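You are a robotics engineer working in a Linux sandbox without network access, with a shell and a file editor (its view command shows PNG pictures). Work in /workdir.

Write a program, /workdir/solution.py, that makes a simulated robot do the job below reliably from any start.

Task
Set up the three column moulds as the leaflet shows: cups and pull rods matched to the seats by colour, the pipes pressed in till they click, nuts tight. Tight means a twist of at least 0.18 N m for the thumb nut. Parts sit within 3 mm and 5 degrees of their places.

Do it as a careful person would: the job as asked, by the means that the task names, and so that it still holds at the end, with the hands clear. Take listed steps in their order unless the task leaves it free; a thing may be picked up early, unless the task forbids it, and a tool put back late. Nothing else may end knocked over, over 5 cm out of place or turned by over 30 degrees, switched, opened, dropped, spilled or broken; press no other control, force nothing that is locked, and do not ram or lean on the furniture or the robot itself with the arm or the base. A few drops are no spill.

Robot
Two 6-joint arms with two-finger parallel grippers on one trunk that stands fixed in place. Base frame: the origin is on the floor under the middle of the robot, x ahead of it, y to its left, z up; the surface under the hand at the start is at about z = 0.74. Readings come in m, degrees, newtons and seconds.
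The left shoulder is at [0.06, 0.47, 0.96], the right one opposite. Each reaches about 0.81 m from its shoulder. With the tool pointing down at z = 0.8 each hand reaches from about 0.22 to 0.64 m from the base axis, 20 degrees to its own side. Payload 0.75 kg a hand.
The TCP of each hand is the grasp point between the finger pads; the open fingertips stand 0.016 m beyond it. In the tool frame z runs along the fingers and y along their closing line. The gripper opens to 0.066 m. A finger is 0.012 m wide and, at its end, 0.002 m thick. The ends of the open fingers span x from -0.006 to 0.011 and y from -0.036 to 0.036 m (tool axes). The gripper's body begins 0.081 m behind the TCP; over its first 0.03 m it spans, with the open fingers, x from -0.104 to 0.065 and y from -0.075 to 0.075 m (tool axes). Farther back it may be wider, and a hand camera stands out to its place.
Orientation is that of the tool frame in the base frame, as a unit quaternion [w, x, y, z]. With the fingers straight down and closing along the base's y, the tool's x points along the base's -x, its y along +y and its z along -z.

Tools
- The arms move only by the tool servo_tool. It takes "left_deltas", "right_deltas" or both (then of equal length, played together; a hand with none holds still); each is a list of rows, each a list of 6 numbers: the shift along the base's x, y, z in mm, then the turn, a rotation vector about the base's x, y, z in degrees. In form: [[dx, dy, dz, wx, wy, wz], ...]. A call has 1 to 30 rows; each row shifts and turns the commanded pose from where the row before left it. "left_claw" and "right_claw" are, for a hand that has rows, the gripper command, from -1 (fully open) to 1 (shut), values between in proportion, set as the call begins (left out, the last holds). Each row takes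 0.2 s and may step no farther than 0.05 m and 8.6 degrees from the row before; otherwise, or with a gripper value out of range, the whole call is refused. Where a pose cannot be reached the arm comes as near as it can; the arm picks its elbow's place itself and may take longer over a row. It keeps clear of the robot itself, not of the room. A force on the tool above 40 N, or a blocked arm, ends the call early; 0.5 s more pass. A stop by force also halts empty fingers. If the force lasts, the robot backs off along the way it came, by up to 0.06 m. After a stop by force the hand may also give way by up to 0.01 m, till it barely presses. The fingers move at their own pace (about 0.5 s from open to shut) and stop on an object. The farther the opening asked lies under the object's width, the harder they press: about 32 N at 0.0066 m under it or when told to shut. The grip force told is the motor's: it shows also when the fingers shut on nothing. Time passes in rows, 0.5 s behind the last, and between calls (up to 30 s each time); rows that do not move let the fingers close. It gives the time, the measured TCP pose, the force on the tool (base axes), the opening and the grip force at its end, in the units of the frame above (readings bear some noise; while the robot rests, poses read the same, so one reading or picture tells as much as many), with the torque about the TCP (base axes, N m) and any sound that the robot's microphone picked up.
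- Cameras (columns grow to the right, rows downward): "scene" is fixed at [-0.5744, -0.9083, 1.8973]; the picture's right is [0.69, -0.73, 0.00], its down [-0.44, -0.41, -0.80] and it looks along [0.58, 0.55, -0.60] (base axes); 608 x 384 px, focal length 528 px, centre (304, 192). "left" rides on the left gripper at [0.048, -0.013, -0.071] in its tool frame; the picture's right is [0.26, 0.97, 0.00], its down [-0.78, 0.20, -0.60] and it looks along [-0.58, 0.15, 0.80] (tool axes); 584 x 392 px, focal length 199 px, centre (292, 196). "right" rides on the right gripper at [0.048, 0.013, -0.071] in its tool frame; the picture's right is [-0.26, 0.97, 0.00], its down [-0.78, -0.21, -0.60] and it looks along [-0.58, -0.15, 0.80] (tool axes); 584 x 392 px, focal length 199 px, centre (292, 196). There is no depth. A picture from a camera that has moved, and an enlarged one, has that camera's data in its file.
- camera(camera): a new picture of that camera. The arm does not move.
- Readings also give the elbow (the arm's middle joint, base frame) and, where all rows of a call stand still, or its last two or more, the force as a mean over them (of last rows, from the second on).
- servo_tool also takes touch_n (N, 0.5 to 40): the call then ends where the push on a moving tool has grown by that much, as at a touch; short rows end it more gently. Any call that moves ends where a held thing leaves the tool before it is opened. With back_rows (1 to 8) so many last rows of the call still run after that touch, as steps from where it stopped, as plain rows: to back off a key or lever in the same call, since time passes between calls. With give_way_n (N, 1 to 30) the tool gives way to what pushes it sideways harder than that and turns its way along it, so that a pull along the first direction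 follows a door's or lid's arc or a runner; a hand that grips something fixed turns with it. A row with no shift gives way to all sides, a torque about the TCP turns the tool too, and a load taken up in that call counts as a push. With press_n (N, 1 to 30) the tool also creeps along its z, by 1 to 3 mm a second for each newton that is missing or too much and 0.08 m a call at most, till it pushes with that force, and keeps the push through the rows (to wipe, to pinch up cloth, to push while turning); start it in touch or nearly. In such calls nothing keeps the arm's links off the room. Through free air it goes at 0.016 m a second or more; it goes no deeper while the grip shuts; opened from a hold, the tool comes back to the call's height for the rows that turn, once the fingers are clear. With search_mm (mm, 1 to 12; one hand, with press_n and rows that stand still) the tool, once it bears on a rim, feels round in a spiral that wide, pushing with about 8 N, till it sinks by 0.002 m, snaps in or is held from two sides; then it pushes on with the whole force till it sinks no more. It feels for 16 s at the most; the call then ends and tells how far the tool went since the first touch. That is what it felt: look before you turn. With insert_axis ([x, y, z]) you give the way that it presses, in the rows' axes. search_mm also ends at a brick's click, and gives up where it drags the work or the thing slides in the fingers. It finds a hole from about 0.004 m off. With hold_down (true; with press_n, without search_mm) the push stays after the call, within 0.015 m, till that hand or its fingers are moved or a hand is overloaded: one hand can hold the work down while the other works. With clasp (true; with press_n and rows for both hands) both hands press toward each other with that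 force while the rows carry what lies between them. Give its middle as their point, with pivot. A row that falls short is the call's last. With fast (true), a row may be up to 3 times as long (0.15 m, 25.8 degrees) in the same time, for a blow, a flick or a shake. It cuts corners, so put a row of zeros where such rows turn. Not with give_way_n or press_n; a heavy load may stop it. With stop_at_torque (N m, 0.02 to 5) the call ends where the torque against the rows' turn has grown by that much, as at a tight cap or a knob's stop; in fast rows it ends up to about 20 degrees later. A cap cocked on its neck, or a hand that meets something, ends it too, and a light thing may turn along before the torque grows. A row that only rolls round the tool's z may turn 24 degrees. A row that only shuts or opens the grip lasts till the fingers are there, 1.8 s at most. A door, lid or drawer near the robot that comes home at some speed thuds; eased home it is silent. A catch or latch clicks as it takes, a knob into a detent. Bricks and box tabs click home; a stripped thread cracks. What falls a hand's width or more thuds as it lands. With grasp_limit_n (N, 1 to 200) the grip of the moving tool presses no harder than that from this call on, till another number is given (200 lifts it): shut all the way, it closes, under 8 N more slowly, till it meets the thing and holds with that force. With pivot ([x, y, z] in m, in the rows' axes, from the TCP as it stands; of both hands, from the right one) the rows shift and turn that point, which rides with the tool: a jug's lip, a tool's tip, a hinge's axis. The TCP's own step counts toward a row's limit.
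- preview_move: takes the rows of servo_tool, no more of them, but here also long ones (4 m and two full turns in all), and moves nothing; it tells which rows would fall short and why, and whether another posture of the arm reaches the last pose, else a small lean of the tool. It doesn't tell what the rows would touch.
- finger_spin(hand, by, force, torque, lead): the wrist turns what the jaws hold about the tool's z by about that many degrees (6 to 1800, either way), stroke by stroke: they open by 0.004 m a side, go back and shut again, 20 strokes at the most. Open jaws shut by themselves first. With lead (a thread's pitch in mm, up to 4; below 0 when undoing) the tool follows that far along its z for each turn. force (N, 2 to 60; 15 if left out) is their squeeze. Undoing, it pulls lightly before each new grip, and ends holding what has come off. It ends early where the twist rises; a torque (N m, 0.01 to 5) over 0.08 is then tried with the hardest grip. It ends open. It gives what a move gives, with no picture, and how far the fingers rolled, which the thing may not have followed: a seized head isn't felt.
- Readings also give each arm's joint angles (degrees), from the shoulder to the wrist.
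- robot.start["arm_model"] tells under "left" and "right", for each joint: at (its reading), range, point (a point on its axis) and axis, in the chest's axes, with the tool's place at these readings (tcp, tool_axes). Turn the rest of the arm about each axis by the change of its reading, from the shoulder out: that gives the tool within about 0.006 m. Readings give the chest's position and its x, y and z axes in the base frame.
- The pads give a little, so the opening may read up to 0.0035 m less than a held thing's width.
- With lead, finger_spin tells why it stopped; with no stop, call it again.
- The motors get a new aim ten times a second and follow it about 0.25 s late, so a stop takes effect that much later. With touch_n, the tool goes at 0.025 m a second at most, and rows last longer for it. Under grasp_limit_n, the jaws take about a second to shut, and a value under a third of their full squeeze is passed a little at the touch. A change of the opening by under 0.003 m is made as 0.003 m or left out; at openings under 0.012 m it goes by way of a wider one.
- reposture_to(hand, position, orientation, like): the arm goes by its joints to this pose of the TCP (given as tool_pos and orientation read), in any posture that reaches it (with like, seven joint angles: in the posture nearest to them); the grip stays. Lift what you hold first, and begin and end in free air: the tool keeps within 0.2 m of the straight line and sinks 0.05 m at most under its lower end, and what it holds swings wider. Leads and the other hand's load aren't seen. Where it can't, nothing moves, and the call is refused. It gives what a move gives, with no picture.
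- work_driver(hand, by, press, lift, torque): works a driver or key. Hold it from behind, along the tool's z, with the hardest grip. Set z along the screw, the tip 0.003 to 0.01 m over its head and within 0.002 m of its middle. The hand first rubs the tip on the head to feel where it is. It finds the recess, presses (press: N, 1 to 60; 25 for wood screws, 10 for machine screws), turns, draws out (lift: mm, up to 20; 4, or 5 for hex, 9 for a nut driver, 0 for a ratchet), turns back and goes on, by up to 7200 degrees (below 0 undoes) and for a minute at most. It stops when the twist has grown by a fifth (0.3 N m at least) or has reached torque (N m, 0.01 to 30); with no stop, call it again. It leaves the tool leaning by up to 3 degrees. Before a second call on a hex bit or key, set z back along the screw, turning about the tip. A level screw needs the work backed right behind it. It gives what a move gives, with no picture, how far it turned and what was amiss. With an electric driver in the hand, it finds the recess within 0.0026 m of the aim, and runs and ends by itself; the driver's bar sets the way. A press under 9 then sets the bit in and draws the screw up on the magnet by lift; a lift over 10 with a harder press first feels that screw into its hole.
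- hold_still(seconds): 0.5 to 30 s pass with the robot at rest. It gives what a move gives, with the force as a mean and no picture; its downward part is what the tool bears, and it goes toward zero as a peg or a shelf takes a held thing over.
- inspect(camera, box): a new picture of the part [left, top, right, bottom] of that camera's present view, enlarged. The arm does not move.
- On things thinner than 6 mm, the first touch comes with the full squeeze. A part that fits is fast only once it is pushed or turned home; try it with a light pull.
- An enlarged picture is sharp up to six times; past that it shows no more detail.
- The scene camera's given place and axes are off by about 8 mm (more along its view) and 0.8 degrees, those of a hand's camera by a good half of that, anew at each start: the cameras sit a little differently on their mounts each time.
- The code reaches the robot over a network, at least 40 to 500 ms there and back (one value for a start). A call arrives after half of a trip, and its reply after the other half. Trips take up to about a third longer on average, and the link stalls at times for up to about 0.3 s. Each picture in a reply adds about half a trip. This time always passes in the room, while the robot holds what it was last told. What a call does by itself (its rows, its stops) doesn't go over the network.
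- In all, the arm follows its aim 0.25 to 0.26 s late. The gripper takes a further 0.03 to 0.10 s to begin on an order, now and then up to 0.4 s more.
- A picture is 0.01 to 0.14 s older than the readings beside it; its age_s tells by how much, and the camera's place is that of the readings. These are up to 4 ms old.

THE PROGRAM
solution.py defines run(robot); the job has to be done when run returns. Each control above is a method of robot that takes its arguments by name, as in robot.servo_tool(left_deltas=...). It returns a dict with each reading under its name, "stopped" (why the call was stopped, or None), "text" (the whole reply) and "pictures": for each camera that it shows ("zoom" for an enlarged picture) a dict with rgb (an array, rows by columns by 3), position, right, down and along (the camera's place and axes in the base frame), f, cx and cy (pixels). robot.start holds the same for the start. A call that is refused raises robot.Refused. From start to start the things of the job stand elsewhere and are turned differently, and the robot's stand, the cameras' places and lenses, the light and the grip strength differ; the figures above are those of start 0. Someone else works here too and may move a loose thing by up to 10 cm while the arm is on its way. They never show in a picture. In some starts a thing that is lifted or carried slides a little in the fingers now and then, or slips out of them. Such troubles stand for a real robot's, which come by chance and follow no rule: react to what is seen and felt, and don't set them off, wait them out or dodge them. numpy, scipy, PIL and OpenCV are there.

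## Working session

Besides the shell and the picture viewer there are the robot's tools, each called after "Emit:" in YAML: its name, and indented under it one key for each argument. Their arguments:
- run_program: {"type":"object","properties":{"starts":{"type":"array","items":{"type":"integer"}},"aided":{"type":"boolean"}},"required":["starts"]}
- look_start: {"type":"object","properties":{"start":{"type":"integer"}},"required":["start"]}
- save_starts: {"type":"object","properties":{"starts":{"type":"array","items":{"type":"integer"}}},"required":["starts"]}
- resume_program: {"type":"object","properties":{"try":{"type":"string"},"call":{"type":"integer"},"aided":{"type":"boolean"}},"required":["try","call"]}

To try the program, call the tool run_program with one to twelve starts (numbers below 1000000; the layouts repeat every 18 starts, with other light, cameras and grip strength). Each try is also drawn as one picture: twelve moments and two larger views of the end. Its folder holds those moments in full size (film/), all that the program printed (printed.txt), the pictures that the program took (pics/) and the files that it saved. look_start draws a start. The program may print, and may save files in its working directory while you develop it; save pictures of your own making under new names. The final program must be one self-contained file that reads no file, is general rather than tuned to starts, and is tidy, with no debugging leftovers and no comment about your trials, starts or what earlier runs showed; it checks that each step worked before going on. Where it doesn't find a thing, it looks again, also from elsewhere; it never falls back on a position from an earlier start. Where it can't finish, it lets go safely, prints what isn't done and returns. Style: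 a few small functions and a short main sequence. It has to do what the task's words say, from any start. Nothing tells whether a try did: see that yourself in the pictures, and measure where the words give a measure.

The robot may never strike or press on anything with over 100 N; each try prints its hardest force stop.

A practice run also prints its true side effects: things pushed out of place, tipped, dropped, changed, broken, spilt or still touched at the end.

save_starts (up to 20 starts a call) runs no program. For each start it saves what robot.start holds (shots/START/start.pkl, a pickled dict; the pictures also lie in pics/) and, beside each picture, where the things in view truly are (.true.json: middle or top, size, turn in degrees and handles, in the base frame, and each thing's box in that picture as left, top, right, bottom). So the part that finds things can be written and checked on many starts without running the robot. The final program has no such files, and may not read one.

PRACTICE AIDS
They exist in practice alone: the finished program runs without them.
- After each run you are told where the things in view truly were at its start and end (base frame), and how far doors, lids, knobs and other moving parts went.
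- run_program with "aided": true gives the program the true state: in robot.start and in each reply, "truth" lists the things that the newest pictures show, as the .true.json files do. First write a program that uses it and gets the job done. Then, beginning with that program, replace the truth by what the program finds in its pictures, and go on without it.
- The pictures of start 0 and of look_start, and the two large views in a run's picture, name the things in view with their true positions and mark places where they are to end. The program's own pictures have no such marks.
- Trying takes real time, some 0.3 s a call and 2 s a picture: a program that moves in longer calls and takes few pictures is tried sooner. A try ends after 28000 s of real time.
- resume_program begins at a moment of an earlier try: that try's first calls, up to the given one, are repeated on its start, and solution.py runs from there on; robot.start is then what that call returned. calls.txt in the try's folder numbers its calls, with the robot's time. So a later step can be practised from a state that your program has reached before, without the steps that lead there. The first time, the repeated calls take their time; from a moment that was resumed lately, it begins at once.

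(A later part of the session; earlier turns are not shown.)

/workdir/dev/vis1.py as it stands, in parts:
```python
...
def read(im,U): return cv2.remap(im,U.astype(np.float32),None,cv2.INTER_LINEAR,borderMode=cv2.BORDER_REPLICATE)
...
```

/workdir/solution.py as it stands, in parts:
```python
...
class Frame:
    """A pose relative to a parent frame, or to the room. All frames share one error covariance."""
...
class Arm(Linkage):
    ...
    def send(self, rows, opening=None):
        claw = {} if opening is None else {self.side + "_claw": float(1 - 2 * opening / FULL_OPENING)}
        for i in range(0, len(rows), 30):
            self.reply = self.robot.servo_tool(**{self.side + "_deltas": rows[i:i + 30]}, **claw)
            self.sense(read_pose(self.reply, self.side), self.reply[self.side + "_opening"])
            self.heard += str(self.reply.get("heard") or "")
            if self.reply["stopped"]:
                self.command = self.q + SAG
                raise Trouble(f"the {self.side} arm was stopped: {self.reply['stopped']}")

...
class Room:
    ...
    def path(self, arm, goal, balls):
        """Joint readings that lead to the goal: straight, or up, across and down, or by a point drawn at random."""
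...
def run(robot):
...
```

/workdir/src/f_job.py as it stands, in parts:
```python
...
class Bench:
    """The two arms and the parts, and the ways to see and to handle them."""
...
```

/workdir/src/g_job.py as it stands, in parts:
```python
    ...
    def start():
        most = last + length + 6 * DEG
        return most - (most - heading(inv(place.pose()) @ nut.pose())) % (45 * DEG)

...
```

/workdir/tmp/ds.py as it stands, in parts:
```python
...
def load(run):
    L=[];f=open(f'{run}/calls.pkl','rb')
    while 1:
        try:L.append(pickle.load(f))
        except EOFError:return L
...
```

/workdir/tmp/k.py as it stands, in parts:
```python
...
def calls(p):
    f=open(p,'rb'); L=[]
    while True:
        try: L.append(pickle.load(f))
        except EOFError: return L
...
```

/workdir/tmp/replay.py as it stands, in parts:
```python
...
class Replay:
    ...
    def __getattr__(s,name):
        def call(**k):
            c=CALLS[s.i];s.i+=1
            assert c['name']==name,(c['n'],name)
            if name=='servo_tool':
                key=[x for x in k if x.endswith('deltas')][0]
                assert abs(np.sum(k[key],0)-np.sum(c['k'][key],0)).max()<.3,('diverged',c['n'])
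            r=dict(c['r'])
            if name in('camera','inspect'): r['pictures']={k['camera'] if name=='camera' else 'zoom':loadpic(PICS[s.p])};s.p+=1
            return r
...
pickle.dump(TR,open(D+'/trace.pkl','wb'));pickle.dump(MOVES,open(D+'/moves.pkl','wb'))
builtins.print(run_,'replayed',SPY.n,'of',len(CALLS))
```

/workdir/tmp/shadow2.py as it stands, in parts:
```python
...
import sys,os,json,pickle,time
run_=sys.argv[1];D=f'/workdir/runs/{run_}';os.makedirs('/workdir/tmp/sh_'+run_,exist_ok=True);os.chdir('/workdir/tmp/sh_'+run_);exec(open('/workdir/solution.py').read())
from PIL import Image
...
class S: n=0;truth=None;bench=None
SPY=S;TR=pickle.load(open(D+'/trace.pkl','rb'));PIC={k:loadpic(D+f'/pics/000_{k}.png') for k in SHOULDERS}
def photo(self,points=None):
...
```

```bash
cd /workdir; W=200 ./lg 023_start4 | sed -n 1,40p | grep -v '^ #' | cut -c1-110; cat tmp/dt; sed -n 1,60p tmp/det2.py; ls runs/023_start4/v00[0-2]*
```

```text
 look #1 left 
 look #2 right 
== find_parts None call 2 t 0 cpu 1
 look #5 right 
found base 0.71 [524. -75.1 803.5] 0.0
found brace 0.79 [481.9 -302.6 749.3] 0.38
found pink cup 0.89 [365.7 -23.1 756.1] 0.31
found yellow cup 0.85 [370.8 -112.4 756.2] 0.07
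found blue cup 0.84 [379.5 47.1 756.3] 0.16
found collar 0.68 [485.9 167.9 760.6] 0.31
found collar 0.73 [394.1 177.9 760.5] 0.3
found collar 0.61 [577.7 158.4 760.3] 0.4
found yellow rod 0.76 [366.4 -373.3 833.4] 0.46
found blue rod 0.6 [476.5 -380.8 832.8] 0.39
found nut 0.9 [390.3 -186.2 752.8] 0.97
 look #7 right bas:0.81/406(8.5) rod:0.69/110(1.2) rod:0.76/107(0.6) nut:0.83/40(4.1) bra:0.89/258(0.7) cup:0.
found pink rod 0.7 [597.2 -379.9 832.8] 0.48
 look #9 right bas:0.68/387(3.8) rod:0.88/15(0.6) rod:0.86/50(0.3) nut:0.85/23(1.5) bra:0.91/125(0.4) rod:0.79
 look #11 left bas:0.70/412(30.5) cup:0.79/75(1.3) col:0.57/99(3.3) cup:0.73/70(0.4) col:0.60/91(1.4) cup:0.75
found pipe 0.64 [381.4 259.9 803.8] 0.23
found pipe 0.64 [497.9 260.2 804.6] 0.22
found pipe 0.48 [563.8 248.4 803.8] 0.34
 look #13 left bas:0.67/223(1.6) pip:0.76/86(2.4) pip:0.76/74(3.1) col:0.60/100(0.6) pip:0.66/58(2.8) col:0.70
 look #15 left bas:0.59/390(5.1) pip:0.77/36(1.3) col:0.68/47(0.1) cup:0.46/13(0.1)
 look #17 right bas:0.72/279(1.5) rod:0.71/104(0.3) nut:0.84/40(0.2) cup:0.76/93(0.2) rod:0.76/74(0.2) cup:0.8
 look #19 right bas:0.79/464(0.8) rod:0.63/68(0.4) rod:0.75/128(0.1) rod:0.75/117(0.2) bra:0.92/304(0.2)
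found nut 0.58 [449.7 -257.3 757.2] 88.06
== put_in pink cup call 19 t 57 cpu 35
fetch pink cup 2.87 ('right', -36) 
 look #21 right bas:0.91/65(1.4) cup:0.72/151(0.5) cup:0.83/131(0.4) cup:0.76/105(0.2) nut:0.95/23(0.5)
#!/bin/bash
cd /workdir; ./build y_dev.py; (timeout 570 python3 tmp/det2.py 0 1 3 5 8 13 18 19 20 2>&1 | cut -c1-350 | head -30 > tmp/o1 & timeout 570 python3 tmp/det2.py 21 22 23 24 25 26 27 28 30 2>&1 | cut -c1-350 | head -30 > tmp/o2; wait; cat tmp/o1 tmp/o2)
# best true / best false merit per part name over the first four views; found parts are taken in as in a run
exec(open('/workdir/tmp/sets.py').read())
def note(*w): pass
_m=Fit.merit
def merit(self):
    m=_m(self)
    if self.quality:
        p=self.thing;c=self.coverage();d=dist(p,apply(self.pose(),[0,0,p.height/2]),truth)
        if not any(t.known and t.name==p.name and norm(t.middle()-apply(self.pose(),[0,0,p.height/2]))<.022 for t in b.parts):
            REC.append((p,d<(.045 if p.kind in ("base","brace") else .035),m*c,self.quality,c,getattr(self,'share',1),VI))
    return m
Fit.merit=merit
for st in map(int,sys.argv[1:]):
    b,views,truth=load(st);REC=[];t0=time.time()
    for VI,(side,p) in enumerate(views[:6]):
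        view=show(b,side,p);lost=[p for p in b.parts if not p.known]
        for part in lost:
            if (b.base.known or part is b.base) and not [t for t in lost[:lost.index(part)] if t.name==part.name and not t.known]: spot(view,part,False,FOUND)
    out=[]
    for p in b.parts:
        tr=max([r[2:] for r in REC if r[0] is p and r[1]]+[(0,0,0,0,0)]);fa=max([r[2:] for r in REC if r[0] is p and not r[1]]+[(0,0,0,0,0)])
        if tr[0]<.52: out.append('%s%s T%.2f(q%.2f c%.2f s%.2f v%d)'%('' if p.known else 'MISS ',p.name,*tr))
        if fa[0]>.42: out.append('%s FALSE%.2f(q%.2f c%.2f s%.2f v%d)'%(p.name,*fa))
    print(st,min(6,len(views)),'; '.join(out if b.base.known else out[:2]),'%.0fs'%(time.time()-t0))
runs/023_start4/v0001.jpg
runs/023_start4/v0002.jpg
runs/023_start4/v0005.jpg
runs/023_start4/v0007.jpg
runs/023_start4/v0009.jpg
runs/023_start4/v0011.jpg
runs/023_start4/v0013.jpg
runs/023_start4/v0015.jpg
runs/023_start4/v0017.jpg
runs/023_start4/v0019.jpg
runs/023_start4/v0021.jpg
runs/023_start4/v0023.jpg
runs/023_start4/v0029.jpg
```

```bash
cd /workdir; ./vw 023_start4 5 9 17 19; cat tmp/sets.py
```

```text
import sys,json,pickle,time,os,glob
os.chdir('/workdir/tmp');exec(open('/workdir/solution.py').read())
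np.set_printoptions(suppress=True,linewidth=200,precision=2)
class R: Refused=Exception
NEXT=[];Bench.look=_look
def load(st):
    Frame.frames,Frame.cov=[],np.zeros((0,0));r=R();views=[]
    truth=json.load(open(f'/workdir/shots/{st%18}/pics/000_scene.true.json'))['things']
    if st>=18:
        D=pickle.load(open(f'/workdir/runs/020_start{st}/sur.pkl','rb'));r.start=D['start'];views=[D['views'][i][:2] for i in (3,0,1,2)]
    else:
        r.start=pickle.load(open(f'/workdir/shots/{st}/start.pkl','rb'));d=f'/workdir/runs/02{2 if st==8 else 1}_start{st}'
        log=open(d+'/log.txt').read().split('== put_cup')[0];sides=[l.split()[2] for l in log.splitlines() if l.startswith('   look')][2:]
        for side,f in zip(sides,[f for f in sorted(glob.glob(d+'/pics/*.png')) if '/000_' not in f]):
            p=json.load(open(f[:-3]+'json'));p['rgb']=cv2.imread(f)[...,::-1]
            if 'zoom' in f: views.append((side,p))
    Arm.photograph=lambda self,points=None:NEXT.pop(0)
    NEXT.extend(r.start['pictures'][k] for k in SHOULDERS)
    return Bench(r),views,truth
def show(b,side,p):
    arm=b.arms[side=='right'];arm.sense(camera_pose(p)@inv(arm.camera.nominal),.066)
    o=b.other(arm);o.sense(shift(.25,.5*(1 if side=='right' else -1),1.1)@turn(Y,np.pi),.066)
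    NEXT.append(p);return b.look([arm],others=20)[0][0]
def dist(part,c,truth):
    return min([norm(t['centre']-c) for t in truth if part.kind in t['name'].split()[-1] and (part.colour not in SEAT_X or part.colour in t['name'])]+[1])
```

View /workdir/tmp/a.png

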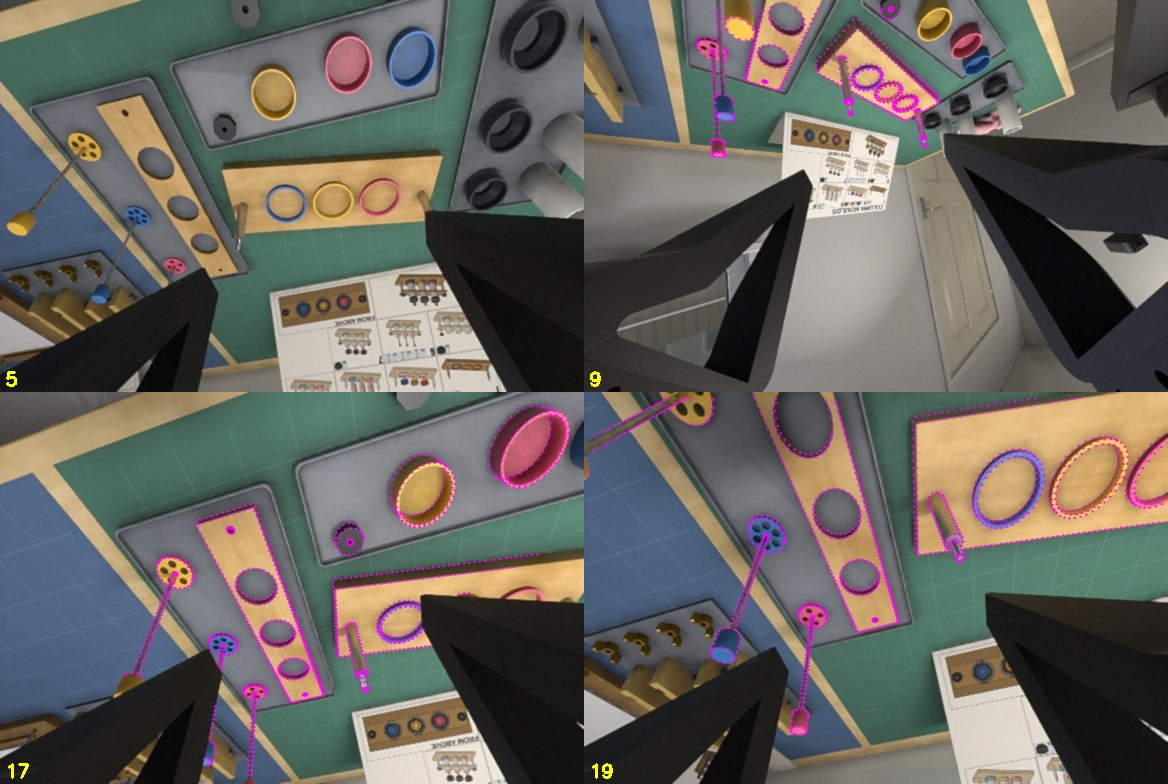

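```bash
cd /workdir; W=150 ./lg 023_start12 | awk '/rehearsed drop nut/{f=1} f' | grep -v '^ #' | cut -c1-100 | head -40; echo; W=150 ./lg 023_start14 | awk '/rehearsed drop collar/{f=1} f' | grep -v '^ #' | cut -c1-100 | head -30
```

```text
!! rehearsed drop nut
!! Trouble: the nut has left the fingers
 look #502 left right bas:0.53/256+103(0.2) bra:0.56/271+408(0.6) pip:0.64/94+180(0.5) cup:0.30/45+7
released nut 0.04 [0. 0. 6. 0. 0. 90.2]
 ~ nut tilt 0.0 true [431. -27. 752.] 153.0 50 err [-81.6 -56.8 -117.6]
 look #504 left bas:0.68/219(0.4) pip:0.88/72(0.4) col:0.78/132(0.6) bra:0.78/125(0.3) col:0.84/118(
 look #506 left bas:0.67/291(0.5) col:0.64/98(0.2) pip:0.89/36(0.2) col:0.78/91(0.1) bra:0.71/140(0.
 look #508 left bas:0.62/245(0.1) col:0.73/67(0.0) pip:0.40/40(0.1) col:0.63/70(0.0) bra:0.70/123(0.
 look #510 right bas:0.55/346(0.6) bra:0.59/212(0.2) pip:0.69/53(0.0) pip:0.67/54(0.2) pip:0.65/50(0
 look #512 right bas:0.60/427(0.4) bra:0.62/327(0.2) pip:0.71/78(0.2) pip:0.70/76(0.3) pip:0.59/74(0
 look #514 right bas:0.55/237(0.3) rod:0.75/29(0.1) rod:0.70/58(0.1) nut:0.83/41(0.2) pip:0.37/39(0.
 look #516 left bas:0.75/269(0.2) col:0.81/126(0.1) pip:0.70/28(0.1) col:0.74/122(0.1) bra:0.93/70(0
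 look #518 left bas:0.60/247(0.2) col:0.75/66(0.1) pip:0.38/40(0.1) col:0.68/70(0.0) bra:0.75/124(0.
 look #520 right bas:0.63/397(0.4) bra:0.65/170(0.3) pip:0.54/70(0.1) pip:0.51/66(0.3) col:0.71/121(
 look #522 right bas:0.55/237(0.8) rod:0.74/26(0.2) rod:0.76/55(0.1) nut:0.80/30(0.1) pip:0.37/39(0.
 look #524 left bas:0.77/56(0.3) col:0.83/115(0.1) col:0.73/124(0.1)
 look #526 left bas:0.65/76(0.6) col:0.77/124(0.1) col:0.71/119(0.1) col:0.64/66(0.1)
 look #528 left bas:0.74/118(0.3) col:0.75/77(0.1) col:0.77/93(0.1) col:0.67/89(0.0) cup:0.36/14(0.0
 look #530 left bas:0.64/247(0.5) col:0.75/71(0.1) pip:0.43/40(0.1) col:0.68/70(0.0) bra:0.73/124(0.
 look #532 right bas:0.62/311(0.4) pip:0.70/72(0.7) bra:0.58/209(0.3) pip:0.72/63(0.1) cup:0.28/56(0
 look #534 right bas:0.61/409(0.6) pip:0.57/70(0.3) bra:0.64/116(0.1) nut:0.82/40(0.2) rod:0.69/111(
 look #536 right bas:0.60/311(0.6) rod:0.72/106(0.2) rod:0.61/99(0.1) pip:0.78/46(0.3) nut:0.80/42(0
 look #538 right bas:0.57/237(0.4) rod:0.70/29(0.1) rod:0.72/58(0.1) nut:0.84/41(0.2) pip:0.41/39(0.
 look #540 left col:0.51/17(0.3)
 look #542 left col:0.39/13(0.5) col:0.58/63(0.4)
 look #544 left bas:0.62/245(0.5) col:0.69/82(0.2) pip:0.44/40(0.1) col:0.68/69(0.0) cup:0.57/23(0.0
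 look #546 right bas:0.63/149(0.2) rod:0.68/134(0.1) rod:0.69/120(0.1) nut:0.85/40(0.1) rod:0.71/85(
 look #548 right bas:0.62/114(0.3) rod:0.79/13(0.3) rod:0.75/135(0.1) rod:0.69/112(0.1) bra:0.85/46(
fetch nut 8.06 ('right', 0) relay [370. -82. 743.2] 0
 look #550 right bas:0.55/223(0.5) nut:0.81/52(0.2) cup:0.26/40(0.4) cup:0.35/29(0.2)
 look #552 right bas:0.57/167(0.3) nut:0.71/72(0.2) cup:0.01/17(0.0)
in hand nut 25.7 27.1
 ~ nut tilt 0.8 true [392. -229. 787.] 89.0 0 err [2.9 0.2 -0.2]
 look #559 right left bas:0.72/20+292(0.1) cup:0.29/53(0.2) nut:0.55/125+32(1.1)
lowered nut -3.0 [0.4 1.3 1.2]
 look #565 right left bas:0.75/30+225(0.1) nut:0.67/110+67(2.5)
released nut 0.67 [1.2 1.6 1.2 -0.2 -0.3 -90.3]
 ~ nut tilt 0.4 true [375. -71. 753.] -22.0 0 err [-0.4 -1.9 -0. ]
fetch nut 2.9 ('left', 24) 
 look #567 right bas:0.56/235(0.3) rod:0.76/27(0.1) rod:0.75/55(0.1) pip:0.42/39(0.1) rod:0.71/75(0.

!! rehearsed drop collar
!! Trouble: the collar has left the fingers
 look #1075 left right bas:0.66/59+88(0.1) rod:0.55/77+58(0.5) pip:0.59/66(0.2) bra:0.63/432+237(0.1
released collar 0.12 [0. 0. 0. -0. -0. 45.3]
 ~ collar tilt 0.4 true [468. -23. 763.] 38.0 56 err [-68. 162.5 -131.4]
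 look #1077 right bas:0.71/309(0.5) nut:0.87/57(0.4) pip:0.86/56(0.2) bra:0.74/161(0.1) pip:0.95/13(
 look #1079 right bas:0.70/419(0.2) rod:0.54/37(0.1) bra:0.69/245(0.1) rod:0.81/38(0.2) rod:0.85/23(
 look #1081 right bas:0.68/320(0.2) rod:0.65/32(0.1) bra:0.71/181(0.1) rod:0.89/31(0.1) rod:0.83/33(
 look #1083 right bas:0.75/273(0.6) nut:0.86/41(0.1) pip:0.86/24(0.1) bra:0.72/115(0.1) cup:0.29/31(
 look #1085 right bas:0.74/205(0.4) nut:0.89/41(0.0) rod:0.72/37(0.2) pip:0.78/63(0.1) bra:0.80/90(0
 look #1087 right bas:0.71/346(0.5) rod:0.75/35(0.3) rod:0.65/37(0.2) bra:0.75/177(0.1) nut:0.94/41(
 look #1089 right bas:0.73/96(0.3) nut:0.96/27(0.1) bra:0.79/26(0.0)
 look #1091 right bas:0.93/45(0.7)
 look #1093 right bas:0.69/198(0.8) nut:0.93/42(0.1) rod:0.83/31(0.2) pip:0.44/33(0.1) cup:0.50/24(0
 look #1095 left bas:0.68/123(0.5) nut:0.86/43(0.1) rod:0.67/35(0.1) col:0.64/114(0.0) pip:0.54/39(0
 look #1097 left bas:0.68/265(0.2) nut:0.88/14(0.1) pip:0.99/12(0.0) col:0.81/126(0.1) bra:0.64/87(0
 look #1099 left bas:0.68/267(0.2) nut:0.79/41(0.2) col:0.67/89(0.0) bra:0.87/60(0.1) cup:0.31/33(0.
 look #1101 left col:0.62/100(0.4) col:0.56/104(0.1)
 look #1103 left bas:0.68/39(0.4) col:0.78/122(0.1) col:0.66/107(0.1)
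 look #1105 left bas:0.75/82(0.2) col:0.71/93(0.1) col:0.65/85(0.1)
 look #1107 left 
 look #1109 left col:0.18/17(0.1) col:0.30/12(0.4)
fetch collar 5.78 ('left', 12) relay [364.1 7.9 743.8] 0
 look #1111 left bas:0.68/112(0.5) col:0.76/198(0.2) col:0.64/97(0.3) nut:0.70/47(0.2) cup:0.43/24(0
 look #1113 left bas:0.68/102(0.2) col:0.71/219(0.3) col:0.63/110(0.1) nut:0.82/32(0.2) cup:0.54/20(
in hand collar 53.4 28.6
 ~ collar tilt 0.5 true [491. 139. 788.] -150.0 1 err [1.1 0.4 -0.9]
 look #1123 left right bas:0.57/206+181(0.2) col:0.64/366+155(1.4)
lowered collar -3.0 [4.2 0.4 1. ]
 look #1129 left right bas:0.66/49(0.2) col:0.68/373+220(4.0)
```

```bash
cd /workdir; for s in 0 1 3 4 5 6 7 8 10 12 14 16; do echo "$s: $(grep -E '^!!' runs/023_start$s/log.txt | sed 's/!! Trouble: //;s/the //' | uniq -c | sed 's/^ *1 //;s/^ *//' | tr '\n' ';' | cut -c1-700)"; done; cat runs/023_start7/printed.txt | tail -20 | cut -c1-200
```

```text
0: pipe is not where it was;yellow rod cannot be made out in the fingers;!! The three moulds are set up.;
1: brace does not stand at its place;nut does not go in;yellow rod does not go in;!! The three moulds are set up.;
3: 2 brace does not go in;nut does not go in;nut does not stand at its place;7 nut is not where it was;!! Not in place: collar, collar, collar, pink rod, yellow rod, blue rod, nut, nut;!! The job is not finished.;
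4: nut is not where it was;8 no arm can bring nut to its place;!! Not in place: collar, collar, collar, pink rod, yellow rod, blue rod, nut;!! The job is not finished.;
5: !! The three moulds are set up.;
6: 7 yellow rod is not where it was;yellow rod does not go in;3 blue rod cannot be made out in the fingers;!! The three moulds are set up.;
7: !! press left out;pipe does not go in;nut is not where it was;left arm was stopped: stopped in row 10 (left hand): the held thing left the tool; the commanded pose is now the measured one;pink rod cannot be made out in the fingers;pink rod does not stand at its place;blue rod cannot be made out in the fingers;!! The three moulds are set up.;
8: 2 yellow rod does not go in;blue rod does not go in;!! The three moulds are set up.;
10: pipe does not go in;!! rehearsed drop pink rod;pink rod has left the fingers;fingers did not get the pink rod;7 no arm can bring pink rod to its place;!! Not in place: collar, collar, collar, pink rod, yellow rod, blue rod;!! The job is not finished.;
12: !! rehearsed drop brace;brace has left the fingers;!! rehearsed drop nut;nut has left the fingers;9 no nut is in sight;!! Not in place: collar, collar, collar, pink rod, yellow rod, blue rod;!! The job is not finished.;
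14: !! rehearsed drop pink cup;pink cup has left the fingers;nut does not go in;yellow rod does not go in;!! rehearsed drop collar;collar has left the fingers;9 no collar is in sight;!! The job is not finished.;
16: brace does not go in;blue rod cannot be made out in the fingers;!! The three moulds are set up.;
Trouble: the pipe does not go in
Trouble: the nut is not where it was
Trouble: the left arm was stopped: stopped in row 10 (left hand): the held thing left the tool; the commanded pose is now the measured one
Trouble: the pink rod cannot be made out in the fingers
Trouble: the pink rod does not stand at its place
Trouble: the blue rod cannot be made out in the fingers
The three moulds are set up.
```

```bash
cd /workdir; W=170 ./lg 023_start6 | awk '/== put_in yellow rod/{f=1} f' | grep -v '^ #' | head -12; for s in 0 6 7 16; do echo "-- $s"; W=170 ./lg 023_start$s | grep -v '^ #' | grep -B7 'rod cannot be made' | grep -E 'look|lowered|!!|down|lined'| head -14; done
```

```text
== put_in yellow rod call 770 t 1751 cpu 136
fetch yellow rod 2.2 ('right', -36) 
 look #772 right bas:0.74/36(0.3) rod:0.38/61(0.7)
!! Trouble: the yellow rod is not where it was
 look #775 right bas:0.97/50(0.7) rod:0.63/106(0.2)
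found yellow rod 0.68 [415.6 -440.1 835.5] 0.16
fetch yellow rod 2.19 ('right', -36) 
 look #777 right bas:0.79/27(0.4) rod:0.41/65(0.8)
 look #779 right bas:0.75/28(0.1) rod:0.39/76(0.4)
!! Trouble: the yellow rod is not where it was
 look #783 right bas:0.82/87(0.4) rod:0.59/106(0.2)
found yellow rod 0.67 [415.6 -439.8 835.4] 0.28
-- 0
 look #705 right bas:0.93/15(0.5) rod:0.71/36(0.5) rod:0.78/83(0.4)
 look #707 right rod:0.64/62(0.4) rod:0.77/69(0.2)
 look #713 right left bas:0.75/98+68(0.3) pip:0.81/23+80(0.1) bra:0.73/23+266(0.0) pip:0.76/77(0.0) rod:0.45/170+162(0.5)
 look #715 right left bas:0.74/98+68(0.1) pip:0.81/23+80(0.0) bra:0.72/23+266(0.0) pip:0.77/77(0.0) rod:0.44/176+162(0.4)
!! Trouble: the yellow rod cannot be made out in the fingers
-- 6
lowered blue rod 112.0 [1.4 -0.4 112.2]
lowered blue rod 104.0 [1.1 -0.9 104.1]
lowered blue rod 5.0 [0.2 -1.2 7.1]
lowered blue rod -4.0 [1.6 -0.5 0.9]
 look #964 right left bas:0.66/179+264(0.1) pip:0.77/96+115(0.2) bra:0.70/301+364(0.3) pip:0.72/67+115(0.2) rod:0.44/36+47(10.9)
 look #966 right left bas:0.68/179+288(0.1) pip:0.78/96+113(0.1) bra:0.69/294+363(0.2) pip:0.74/68+111(0.1) rod:0.42/37+50(0.9)
!! Trouble: the blue rod cannot be made out in the fingers
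lowered blue rod 112.0 [0.4 0.2 116.7]
lowered blue rod 104.0 [0.5 -0.6 106.7]
lowered blue rod 5.0 [0.8 -1. 8.4]
lowered blue rod -4.0 [1.7 -0.5 1.5]
 look #1001 right left bas:0.82/116+241(0.3) pip:0.88/80+110(0.2) bra:0.55/56+360(0.3) pip:0.71/99+111(0.3) rod:0.46/57(10.7)
 look #1003 right left bas:0.83/116+274(0.0) pip:0.88/80+110(0.1) bra:0.54/57+357(0.2) pip:0.70/98+111(0.1) rod:0.41/55(5.4)
!! Trouble: the blue rod cannot be made out in the fingers
-- 7
lowered pink rod 112.0 [0.9 0.7 111.5]
lowered pink rod 104.0 [0.5 0.8 104.9]
lowered pink rod 5.0 [-0.2 0.3 9.2]
lowered pink rod -4.0 [1. 1.5 0.2]
 look #956 right left bas:0.64/549(0.2) pip:0.67/102+120(0.4) bra:0.75/126+340(0.2) pip:0.69/25+114(0.2) rod:0.45/39+57(12.1)
 look #958 right left bas:0.65/537(0.1) pip:0.66/104+123(0.2) bra:0.76/127+347(0.2) pip:0.72/25+116(0.1) rod:0.45/39+55(0.5)
!! Trouble: the pink rod cannot be made out in the fingers
lowered blue rod 112.0 [0.1 0.2 112.5]
lowered blue rod 104.0 [-0. 0.9 105. ]
lowered blue rod 5.0 [0.9 -1.3 5.6]
lowered blue rod -4.0 [4.8 1.4 0.4]
 look #1120 right left bas:0.65/54+343(0.1) pip:0.69/103+124(1.0) bra:0.60/211+356(0.0) pip:0.71/50+134(0.2) rod:0.38/32+42(12.0)
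 look #1122 right left bas:0.64/54+385(0.2) pip:0.72/102+121(0.4) bra:0.60/209+349(0.1) pip:0.62/52+130(0.2) rod:0.42/33+40(0.6)
!! Trouble: the blue rod cannot be made out in the fingers
-- 16
lowered blue rod 112.0 [-0.1 -0.7 112. ]
lowered blue rod 104.0 [-0.7 -0.2 103. ]
lowered blue rod 5.0 [-0.2 0.3 8.4]
lowered blue rod -4.0 [0.2 1.3 0.8]
 look #876 right left bas:0.59/283(0.1) pip:0.69/101+110(0.5) bra:0.67/95+357(0.5) pip:0.70/93+112(0.5) rod:0.40/44+41(1.5)
 look #878 right left bas:0.60/300(0.1) pip:0.72/103+112(0.2) bra:0.66/91+356(0.2) pip:0.71/93+112(0.2) rod:0.40/46+46(12.0)
!! Trouble: the blue rod cannot be made out in the fingers
```

```bash
cd /workdir; python3 - <<'E'
import cv2,numpy as np
L=[('6',772),('0',712),('0',713),('6',963),('6',964),('7',955)]
ims=[cv2.resize(cv2.imread(f'runs/023_start{s}/v{n:04d}.jpg'),(584,392)) for s,n in L]
cv2.imwrite('tmp/a.png',np.vstack([np.hstack(ims[:3]),np.hstack(ims[3:])]))
E
W=200 ./lg 023_start6 | awk '/== put_in blue rod/{f=1} f' | grep -B12 -A12 'look #964' | cut -c1-150
```

```text
 #957 t2149 R5} [554.8 -167.3 1074.4] F [9.8, 5.7, 3.5] o 14.6 
lined up blue rod [2.4 2.1 1.9 0.3 -0.2 74.8] [0. -0.]
 ~ blue rod tilt 0.5 true [557. -171. 982.] 48.0 0 err [-1.2 1.5 -0.8]
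 #958 t2152 R10} [552.8 -167. 1060.2] F [9.6, 5.6, 3.7] o 14.6 
lowered blue rod 112.0 [1.4 -0.4 112.2]
 #959 t2154 R9} [552.4 -167.1 1052.2] F [10.2, 6.3, 3.2] o 14.6 
lowered blue rod 104.0 [1.1 -0.9 104.1]
 #960 t2161 R30} [550.7 -166.3 955.5] F [0.9, 1.0, 3.1] o 14.6 
 #961 t2162 R1} [550.6 -166.3 955.1] F [0.9, -0.1, 2.1] o 14.6 
lowered blue rod 5.0 [0.2 -1.2 7.1]
 #962 t2164 R9} [551. -166.2 948.9] F [-0.1, 0.1, 4.9] o 14.6 
lowered blue rod -4.0 [1.6 -0.5 0.9]
 look #964 right left bas:0.66/179+264(0.1) pip:0.77/96+115(0.2) bra:0.70/301+364(0.3) pip:0.72/67+115(0.2) rod:0.44/36+47(10.9)
 look #966 right left bas:0.68/179+288(0.1) pip:0.78/96+113(0.1) bra:0.69/294+363(0.2) pip:0.74/68+111(0.1) rod:0.42/37+50(0.9)
!! Trouble: the blue rod cannot be made out in the fingers
 #967 t2172 R17} [551.3 -166.9 1076.4] F [-9.0, -5.9, -4.2] o 14.6 
 #968 t2176 R12} [580.5 -428.1 956.6] F [-0.3, 1.1, 1.8] o 14.6 
 look #970 right left bas:0.62/14+190(0.1) bra:0.67/272(0.1) nut:0.60/44(0.1) cup:0.32/45(0.2) rod:0.61/163+94(9.9)
 #971 t2181 R12} [577.4 -424.1 929.5] F [-3.3, -1.2, 1.8] o 14.6 
 #972 t2184 R8} [580. -423. 925.1] F [-0.5, 1.0, 5.3] o 14.6 
lowered blue rod -3.0 [1.9 3.3 -0. ]
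 #973 t2185 R3, c: 0.0} [579.3 -423.2 921.7] F [-2.5, 0.65, 1.56] o 32.5 
 #974 t2188 R13} [578.2 -422.9 960.5] F [0.6, 0.6, -4.1] o 32.5 
 look #976 right left bas:0.55/200(0.1) bra:0.65/281(0.1) nut:0.59/46(0.1) cup:0.43/53(0.7) rod:0.62/188+120(4.0)
released blue rod 0.62 [1.3 2.5 0.1 -0.1 0.4 0.5]
```

View /workdir/tmp/a.png

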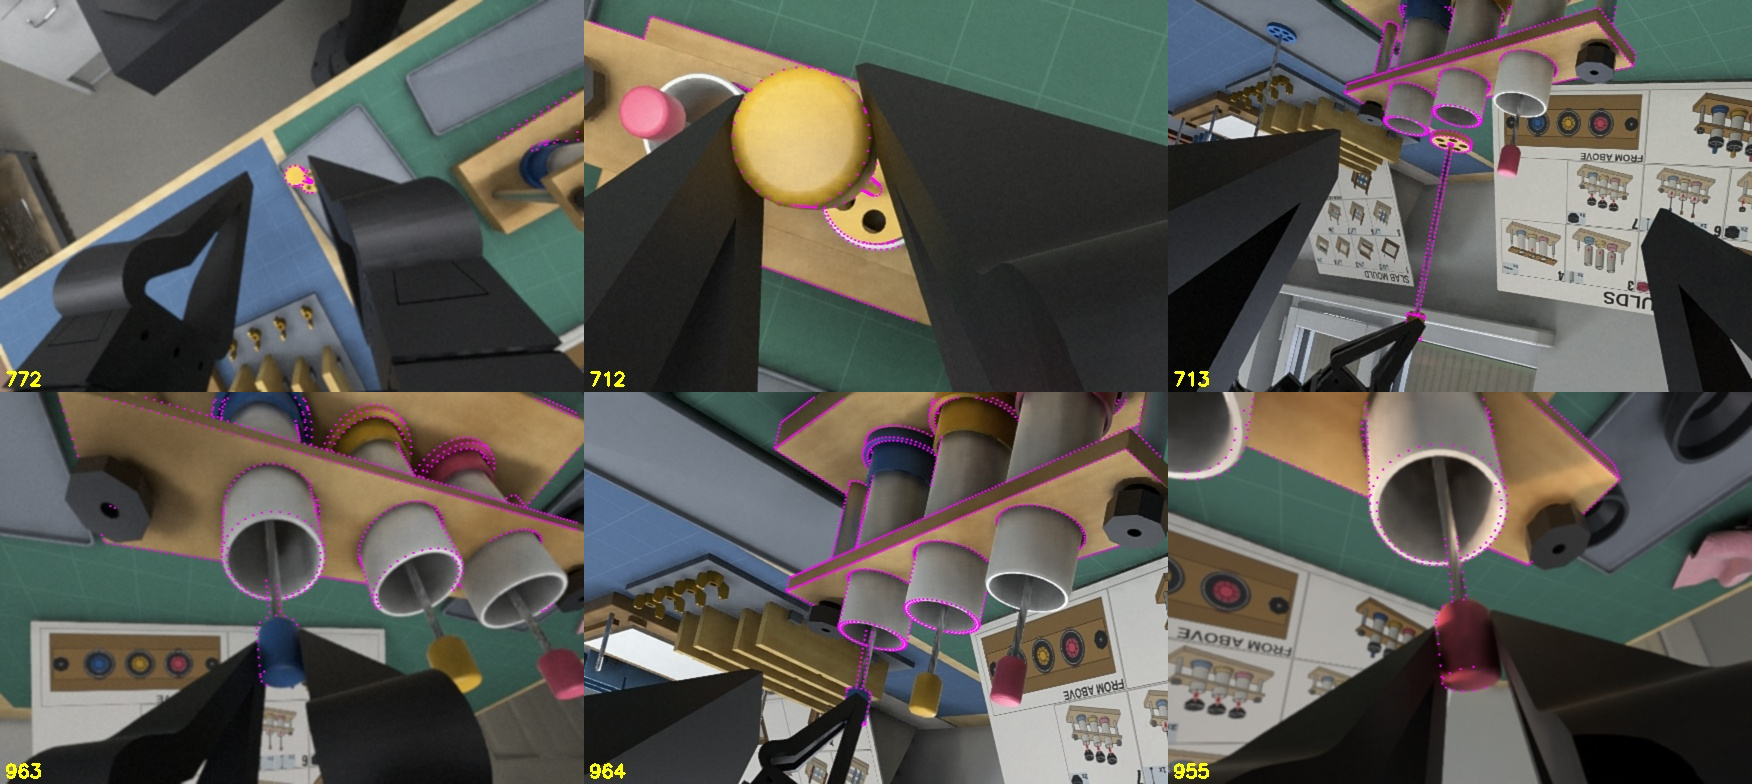

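```bash
cd /workdir
cat > tmp/snap.py <<'E'
# replays a run with its own solution.py; writes states.pkl: the estimator's state before every look
import sys,os,json,glob,pickle,tempfile
run_=sys.argv[1]; D=f'/workdir/runs/{run_}'
src=open(D+'/solution.py').read()
os.chdir(tempfile.mkdtemp(suffix='_'+run_)); exec(src)
from PIL import Image
def loadpic(p):
    d=json.load(open(p[:-4]+'.json')); d={k:np.array(v) if isinstance(v,list) else v for k,v in d.items()}; d['rgb']=np.array(Image.open(p).convert('RGB')); d['path']=p; return d
CALLS=[];f=open(D+'/calls.pkl','rb')
while 1:
    try:CALLS.append(pickle.load(f))
    except EOFError:break
PICS=sorted((p for p in glob.glob(D+'/pics/*.png') if int(os.path.basename(p).split('_')[0])>0),key=lambda p:int(os.path.basename(p).split('_')[0]))
class Replay:
    Refused=RuntimeError
    def __init__(s):
        s.start=pickle.load(open(D+'/start.pkl','rb'))
        for k in ('left','right'): s.start['pictures'][k]=loadpic(D+f'/pics/000_{k}.png')
        s.i=0;s.p=0
    def __getattr__(s,name):
        def call(**k):
            c=CALLS[s.i];s.i+=1
            assert c['name']==name,(c['n'],name)
            if name=='servo_tool':
                key=[x for x in k if x.endswith('deltas')][0]
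                assert abs(np.sum(k[key],0)-np.sum(c['k'][key],0)).max()<.3,('diverged',c['n'])
            r=dict(c['r'])
            if name in('camera','inspect'): r['pictures']={k['camera'] if name=='camera' else 'zoom':loadpic(PICS[s.p])};s.p+=1
            return r
        return call
cv2.imwrite=lambda *a:0;builtins.print,_p=(lambda *a,**k:0),builtins.print
OUT=open(D+'/states.pkl','wb');_l=Bench.look;RP=Replay()
def look(self,arms,first=(),points=None,others=0):
    F=Frame.frames;ix=lambda f:f and F.index(f);p0=RP.p;fr=sys._getframe(1);who=[]
    while fr and len(who)<4: who.append(fr.f_code.co_name);fr=fr.f_back
    st=dict(frames=[dict(parent=ix(f.parent),nominal=f.nominal,fix=f.fix,**({k:getattr(f,k) for k in('known','give','upset','home')}|dict(place=bool(f.place)) if isinstance(f,Part) else {})) for f in F],
            cov=Frame.cov.copy(),arms=[(a.q,a.opening,ix(a.held)) for a in self.arms],sides=[a.side for a in arms],first=[ix(p) for p in first],others=others,who=who)
    out=_l(self,arms,first,points,others)
    st.update(n=SPY.n,pics=PICS[p0:RP.p],truth=SPY.truth,fits={ix(p):(f.quality,f.count) for p,f in out[1].items()});pickle.dump(st,OUT)
    return out
Bench.look=look
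run(RP);OUT.close()
_p(run_,'replayed',SPY.n,'of',len(CALLS))
E
(for s in 12 6 3 0 8 4; do python3 tmp/snap.py 023_start$s; done > tmp/s1.out 2>&1 &) ; (for s in 14 10 7 16 1 5; do python3 tmp/snap.py 023_start$s; done > tmp/s2.out 2>&1 &); W=170 ./lg 023_start7 | grep -v '^ #' | grep -B6 -A3 'rod does not stand'; W=170 ./lg 023_start1 | grep -v '^ #' | grep -B16 -A8 'brace does not stand'
```

```text
!! Trouble: the pink rod cannot be made out in the fingers
 look #962 right left bas:0.51/212(0.0) bra:0.65/311(0.2) nut:0.77/58(0.1) cup:0.54/59(0.2) rod:0.39/117+98(7.4)
lowered pink rod -3.0 [2.7 2.4 -0.2]
 look #968 right left bas:0.55/214(0.1) bra:0.63/317(0.1) nut:0.74/60(0.1) cup:0.54/66(0.1) rod:0.28/84+111(5.1)
released pink rod 0.28 [0. 0. 0. -0. -0. 0.5]
 ~ pink rod tilt 0.2 true [572. -400. 833.] 93.0 0 err [7.1 17.4 0.6]
!! Trouble: the pink rod does not stand at its place
 look #971 right bas:0.69/105(0.5) rod:0.70/117(0.1) nut:0.85/41(0.2) pip:0.87/21(0.2) cup:0.19/21(0.0) bra:0.71/75(0.1)
found pink rod 0.7 [567.3 -405.4 834.1] 0.31
fetch pink rod 2.76 ('right', -36) 
rolling (2.5, -2, 8) 0.49
rolling (-1, -5, 8) -1.79
rolling (0, -9, 0) -7.11
rolling (0, -12, 0) -7.1
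 look #293 right left bas:0.60/423(0.2) pip:0.74/61+82(1.3) pip:0.92/45+66(0.4) pip:0.35/95(0.9) bra:0.73/378+601(3.5)
lined up brace [-0.4 1.2 6.8 0.8 0.3 -0. ] [0. -0.]
 ~ brace tilt 0.8 true [517. -113. 887.] 96.0 6 err [0.9 1.1 4.2]
lowered brace 14.0 [-1.9 -1.5 -1.5]
lowered brace 6.0 [-2. -1.9 -9.2]
lowered brace -4.0 [-2. -2. -11.1]
 look #305 right left bas:0.69/34+617(0.1) pip:0.71/57+102(0.1) pip:0.79/93+59(0.3) pip:0.69/142(0.6) bra:0.73/139+349(11.8)
down brace [0.8 -0.9 0.7 -3.6 0.1 0. ]
 ~ brace tilt 3.6 true [515. -116. 850.] 96.0 4 err [0.5 -0.5 -0.2]
 look #309 right left bas:0.29/25+564(0.3) pip:0.54/55+134(9.0) pip:0.41/146(6.2) pip:0.36/80+62(0.4) bra:0.62/268+404(6.2)
released brace 0.62 [-1.8 0.6 4.8 15.2 0.1 1.5]
 ~ brace tilt 15.2 true [508. -116. 855.] 96.0 15 err [-2.1 -3. -2.1]
!! Trouble: the brace does not stand at its place
fetch brace 3.72 ('right', -12) 
 look #313 right bas:0.86/69(6.4) bra:0.68/124(7.3) pip:0.65/54(3.2) pip:0.15/62(0.2) pip:0.11/12(0.1)
 look #315 right bas:0.83/66(0.5) bra:0.72/136(1.7) pip:0.99/67(1.6) pip:0.72/70(2.1)
in hand brace 57.1 31.9
 ~ brace tilt 0.8 true [515. -116. 894.] 96.0 8 err [0.9 -3.8 -2.4]
 look #326 right left bas:0.47/92+279(1.3) pip:0.50/53+69(0.6) pip:0.36/94(0.4) pip:0.72/20+89(2.2) bra:0.76/495+598(3.1)
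tops [0.8 1.1 -2.3 -0.8 0.8 0.3]
 look #329 right left bas:0.50/68+290(0.8) pip:0.70/55+32(1.8) pip:0.59/60(0.2) pip:0.57/29+57(0.5) bra:0.83/487+588(0.2)
```

```bash
cd /workdir; W=170 ./lg 023_start1 | sed -n '/look #293/,/look #309/p' | cut -c1-140; python3 - <<'E'
import cv2,numpy as np
L=[('1',304),('1',305),('1',308),('1',309),('7',967),('7',968)]
ims=[cv2.resize(cv2.imread(f'runs/023_start{s}/v{n:04d}.jpg'),(584,392)) for s,n in L]
cv2.imwrite('tmp/a.png',np.vstack([np.hstack(ims[:3]),np.hstack(ims[3:])]))
E
```

```text
 look #293 right left bas:0.60/423(0.2) pip:0.74/61+82(1.3) pip:0.92/45+66(0.4) pip:0.35/95(0.9) bra:0.73/378+601(3.5)
 #294 t557 R10} [521.9 -157.1 896.4] F [-7.1, -4.7, 7.3] o 57.2 
 #295 t559 R8} [522.4 -156.9 896.3] F [3.1, 0.8, 14.0] o 57.2 
 #296 t561 R8} [522.8 -156.8 896. ] F [-7.9, -6.3, 12.5] o 57.2 
 #297 t564 R8} [522.9 -156.8 895.7] F [-6.9, -4.7, 15.0] o 57.2 
 #298 t566 R7} [522.6 -156.9 895.7] F [-5.4, -4.6, 12.9] o 57.2 
 #299 t568 R6} [522.4 -157. 895.6] F [5.7, 2.3, 15.1] o 57.2 
 #300 t569 R5} [521.8 -157.2 895.9] F [5.5, 2.3, 14.6] o 57.2 
lined up brace [-0.4 1.2 6.8 0.8 0.3 -0. ] [0. -0.]
 ~ brace tilt 0.8 true [517. -113. 887.] 96.0 6 err [0.9 1.1 4.2]
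 #301 t572 R11} [519. -159. 862.1] F [7.9, 3.6, 2.8] o 57.2 
lowered brace 14.0 [-1.9 -1.5 -1.5]
 #302 t574 R8} [519.4 -159.1 855.1] F [-3.6, -4.4, 1.7] o 57.2 
lowered brace 6.0 [-2. -1.9 -9.2]
 #303 t577 R8} [519.8 -159. 853.7] F [-8.1, -6.6, 8.8] o 57.2 
lowered brace -4.0 [-2. -2. -11.1]
 look #305 right left bas:0.69/34+617(0.1) pip:0.71/57+102(0.1) pip:0.79/93+59(0.3) pip:0.69/142(0.6) bra:0.73/139+349(11.8)
down brace [0.8 -0.9 0.7 -3.6 0.1 0. ]
 ~ brace tilt 3.6 true [515. -116. 850.] 96.0 4 err [0.5 -0.5 -0.2]
 #306 t580 R3, c: -1.0} [516.1 -158.2 843.6] F [-2.81, -2.41, 2.51] o 66.1 
 #307 t583 R14} [509.6 -162.7 867.8] F [7.7, 4.0, -6.2] o 66.1 
 look #309 right left bas:0.29/25+564(0.3) pip:0.54/55+134(9.0) pip:0.41/146(6.2) pip:0.36/80+62(0.4) bra:0.62/268+404(6.2)
```

View /workdir/tmp/a.png

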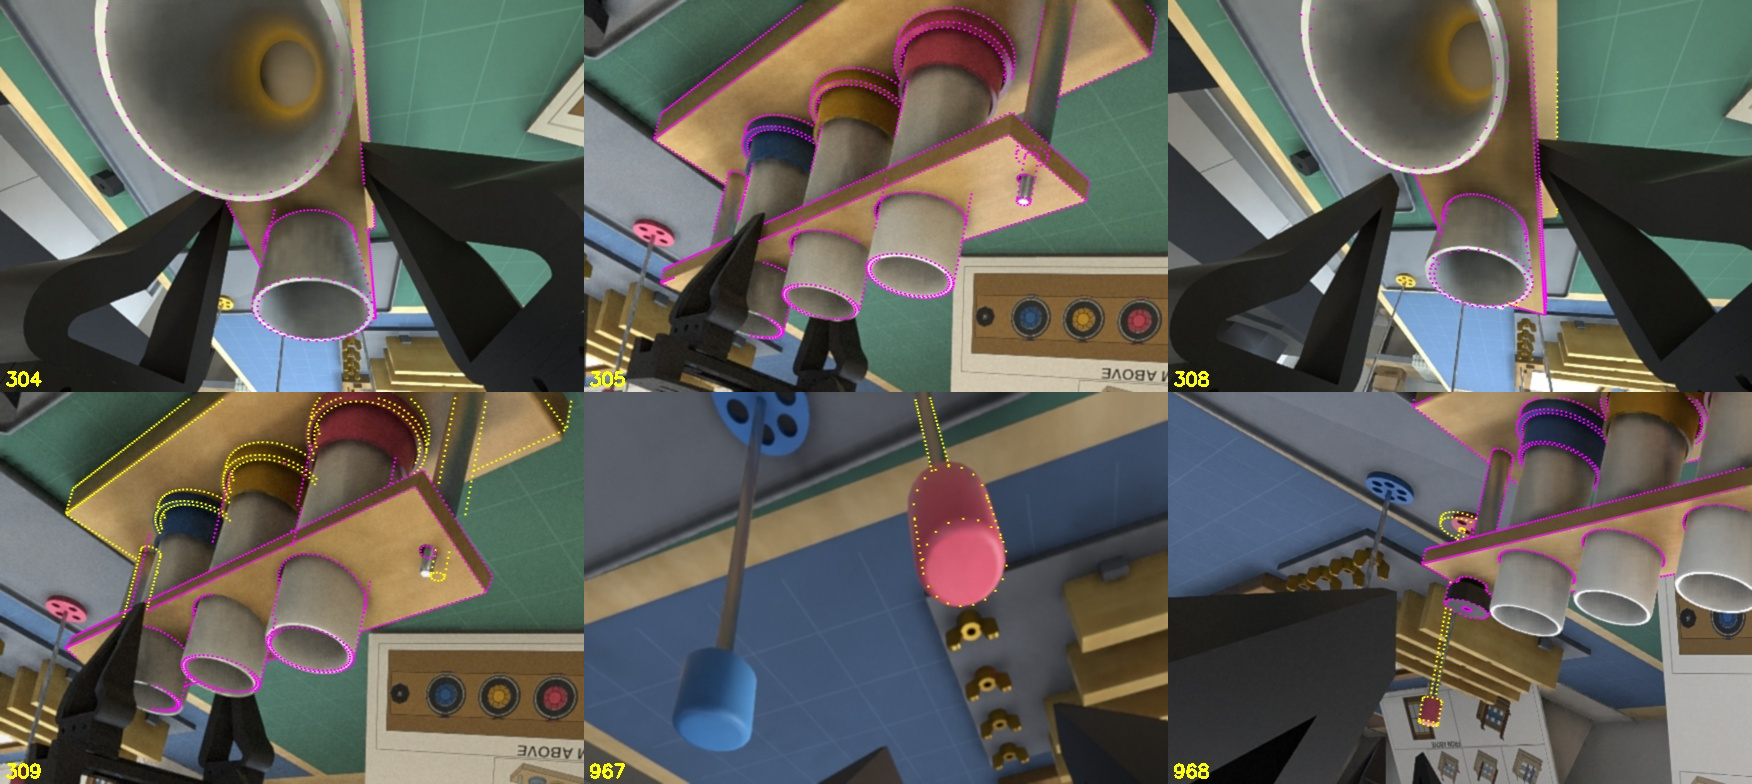

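```bash
cd /workdir; cat tmp/ds.py; grep -h -o "'[a-z]* hand [^']*'" runs/023_start*/log.txt | sed 's/[0-9.]\+/N/g' | sort | uniq -c | head; cat tmp/s1.out tmp/s2.out
```

```text
# data set of true commands and readings
import sys,pickle,glob,numpy as np
exec(open('/workdir/src/a_geom.py').read());exec(open('/workdir/src/b_shape.py').read());exec(open('/workdir/src/d_arm.py').read())
import re
def load(run):
    L=[];f=open(f'{run}/calls.pkl','rb')
    while 1:
        try:L.append(pickle.load(f))
        except EOFError:return L
def build(run):
    st=pickle.load(open(run+'/start.pkl','rb'));C={s:forward(s,inverse(s,read_pose(st,s))+SAG) for s in SHOULDERS}
    for s in C: C[s][:3,:3]=np.diag([-1.,1,-1])
    tags={};last=None
    for l in open(run+'/log.txt'):
        m=re.match(r'\s+#(\d+) ',l)
        if m:last=int(m[1]);tags[last]=''
        elif last and not tags[last] and l.split() and l.split()[0]!='~':tags[last]=l.strip()[:60]
    out={s:[] for s in C};seg={s:0 for s in C}
    for c in load(run):
        if c['name']!='servo_tool':continue
        s=c['side'];cs=[]
        for r in c['k'][s+'_deltas']:
            T=C[s].copy();T[:3,3]+=np.array(r[:3])*MM;T[:3,:3]=cv2.Rodrigues(np.array(r[3:])*DEG)[0]@T[:3,:3];C[s]=T;cs.append(inverse(s,T))
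        q=inverse(s,read_pose(c['r'],s));odd=bool(c['r']['stopped']) or any('reach' in k for k in c['r'])
        out[s].append(dict(n=c['n'],t=c['r']['t'],cs=np.array(cs),q=q,seg=seg[s],odd=odd,tag=tags.get(c['n'],''),F=np.array(c['r'][s+'_force']),M=np.array(c['r'][s+'_torque']),j=np.array(c['r'][s+'_joint angles']),belief=c['cmd'],o=c['r'][s+'_opening']))
        if odd: C[s]=read_pose(c['r'],s);seg[s]+=1
    return out
if __name__=='__main__':
    D={r.split('/')[-1]:build(r) for r in glob.glob(f'/workdir/runs/{sys.argv[1]}_start*')};pickle.dump(D,open(f'/workdir/tmp/ds{sys.argv[1]}.pkl','wb'))
    np.set_printoptions(precision=2,floatmode='fixed',sign=' ',suppress=True,linewidth=200)
    for r,d in D.items():
        for s,L in d.items():
            E=np.array([c['cs'][-1]-c['q'] for c in L])/DEG;print(r,s,len(L),L[-1]['seg'],E.mean(0),E.std(0))
      2 'right hand out of reach, approached as far as the arm can'
```

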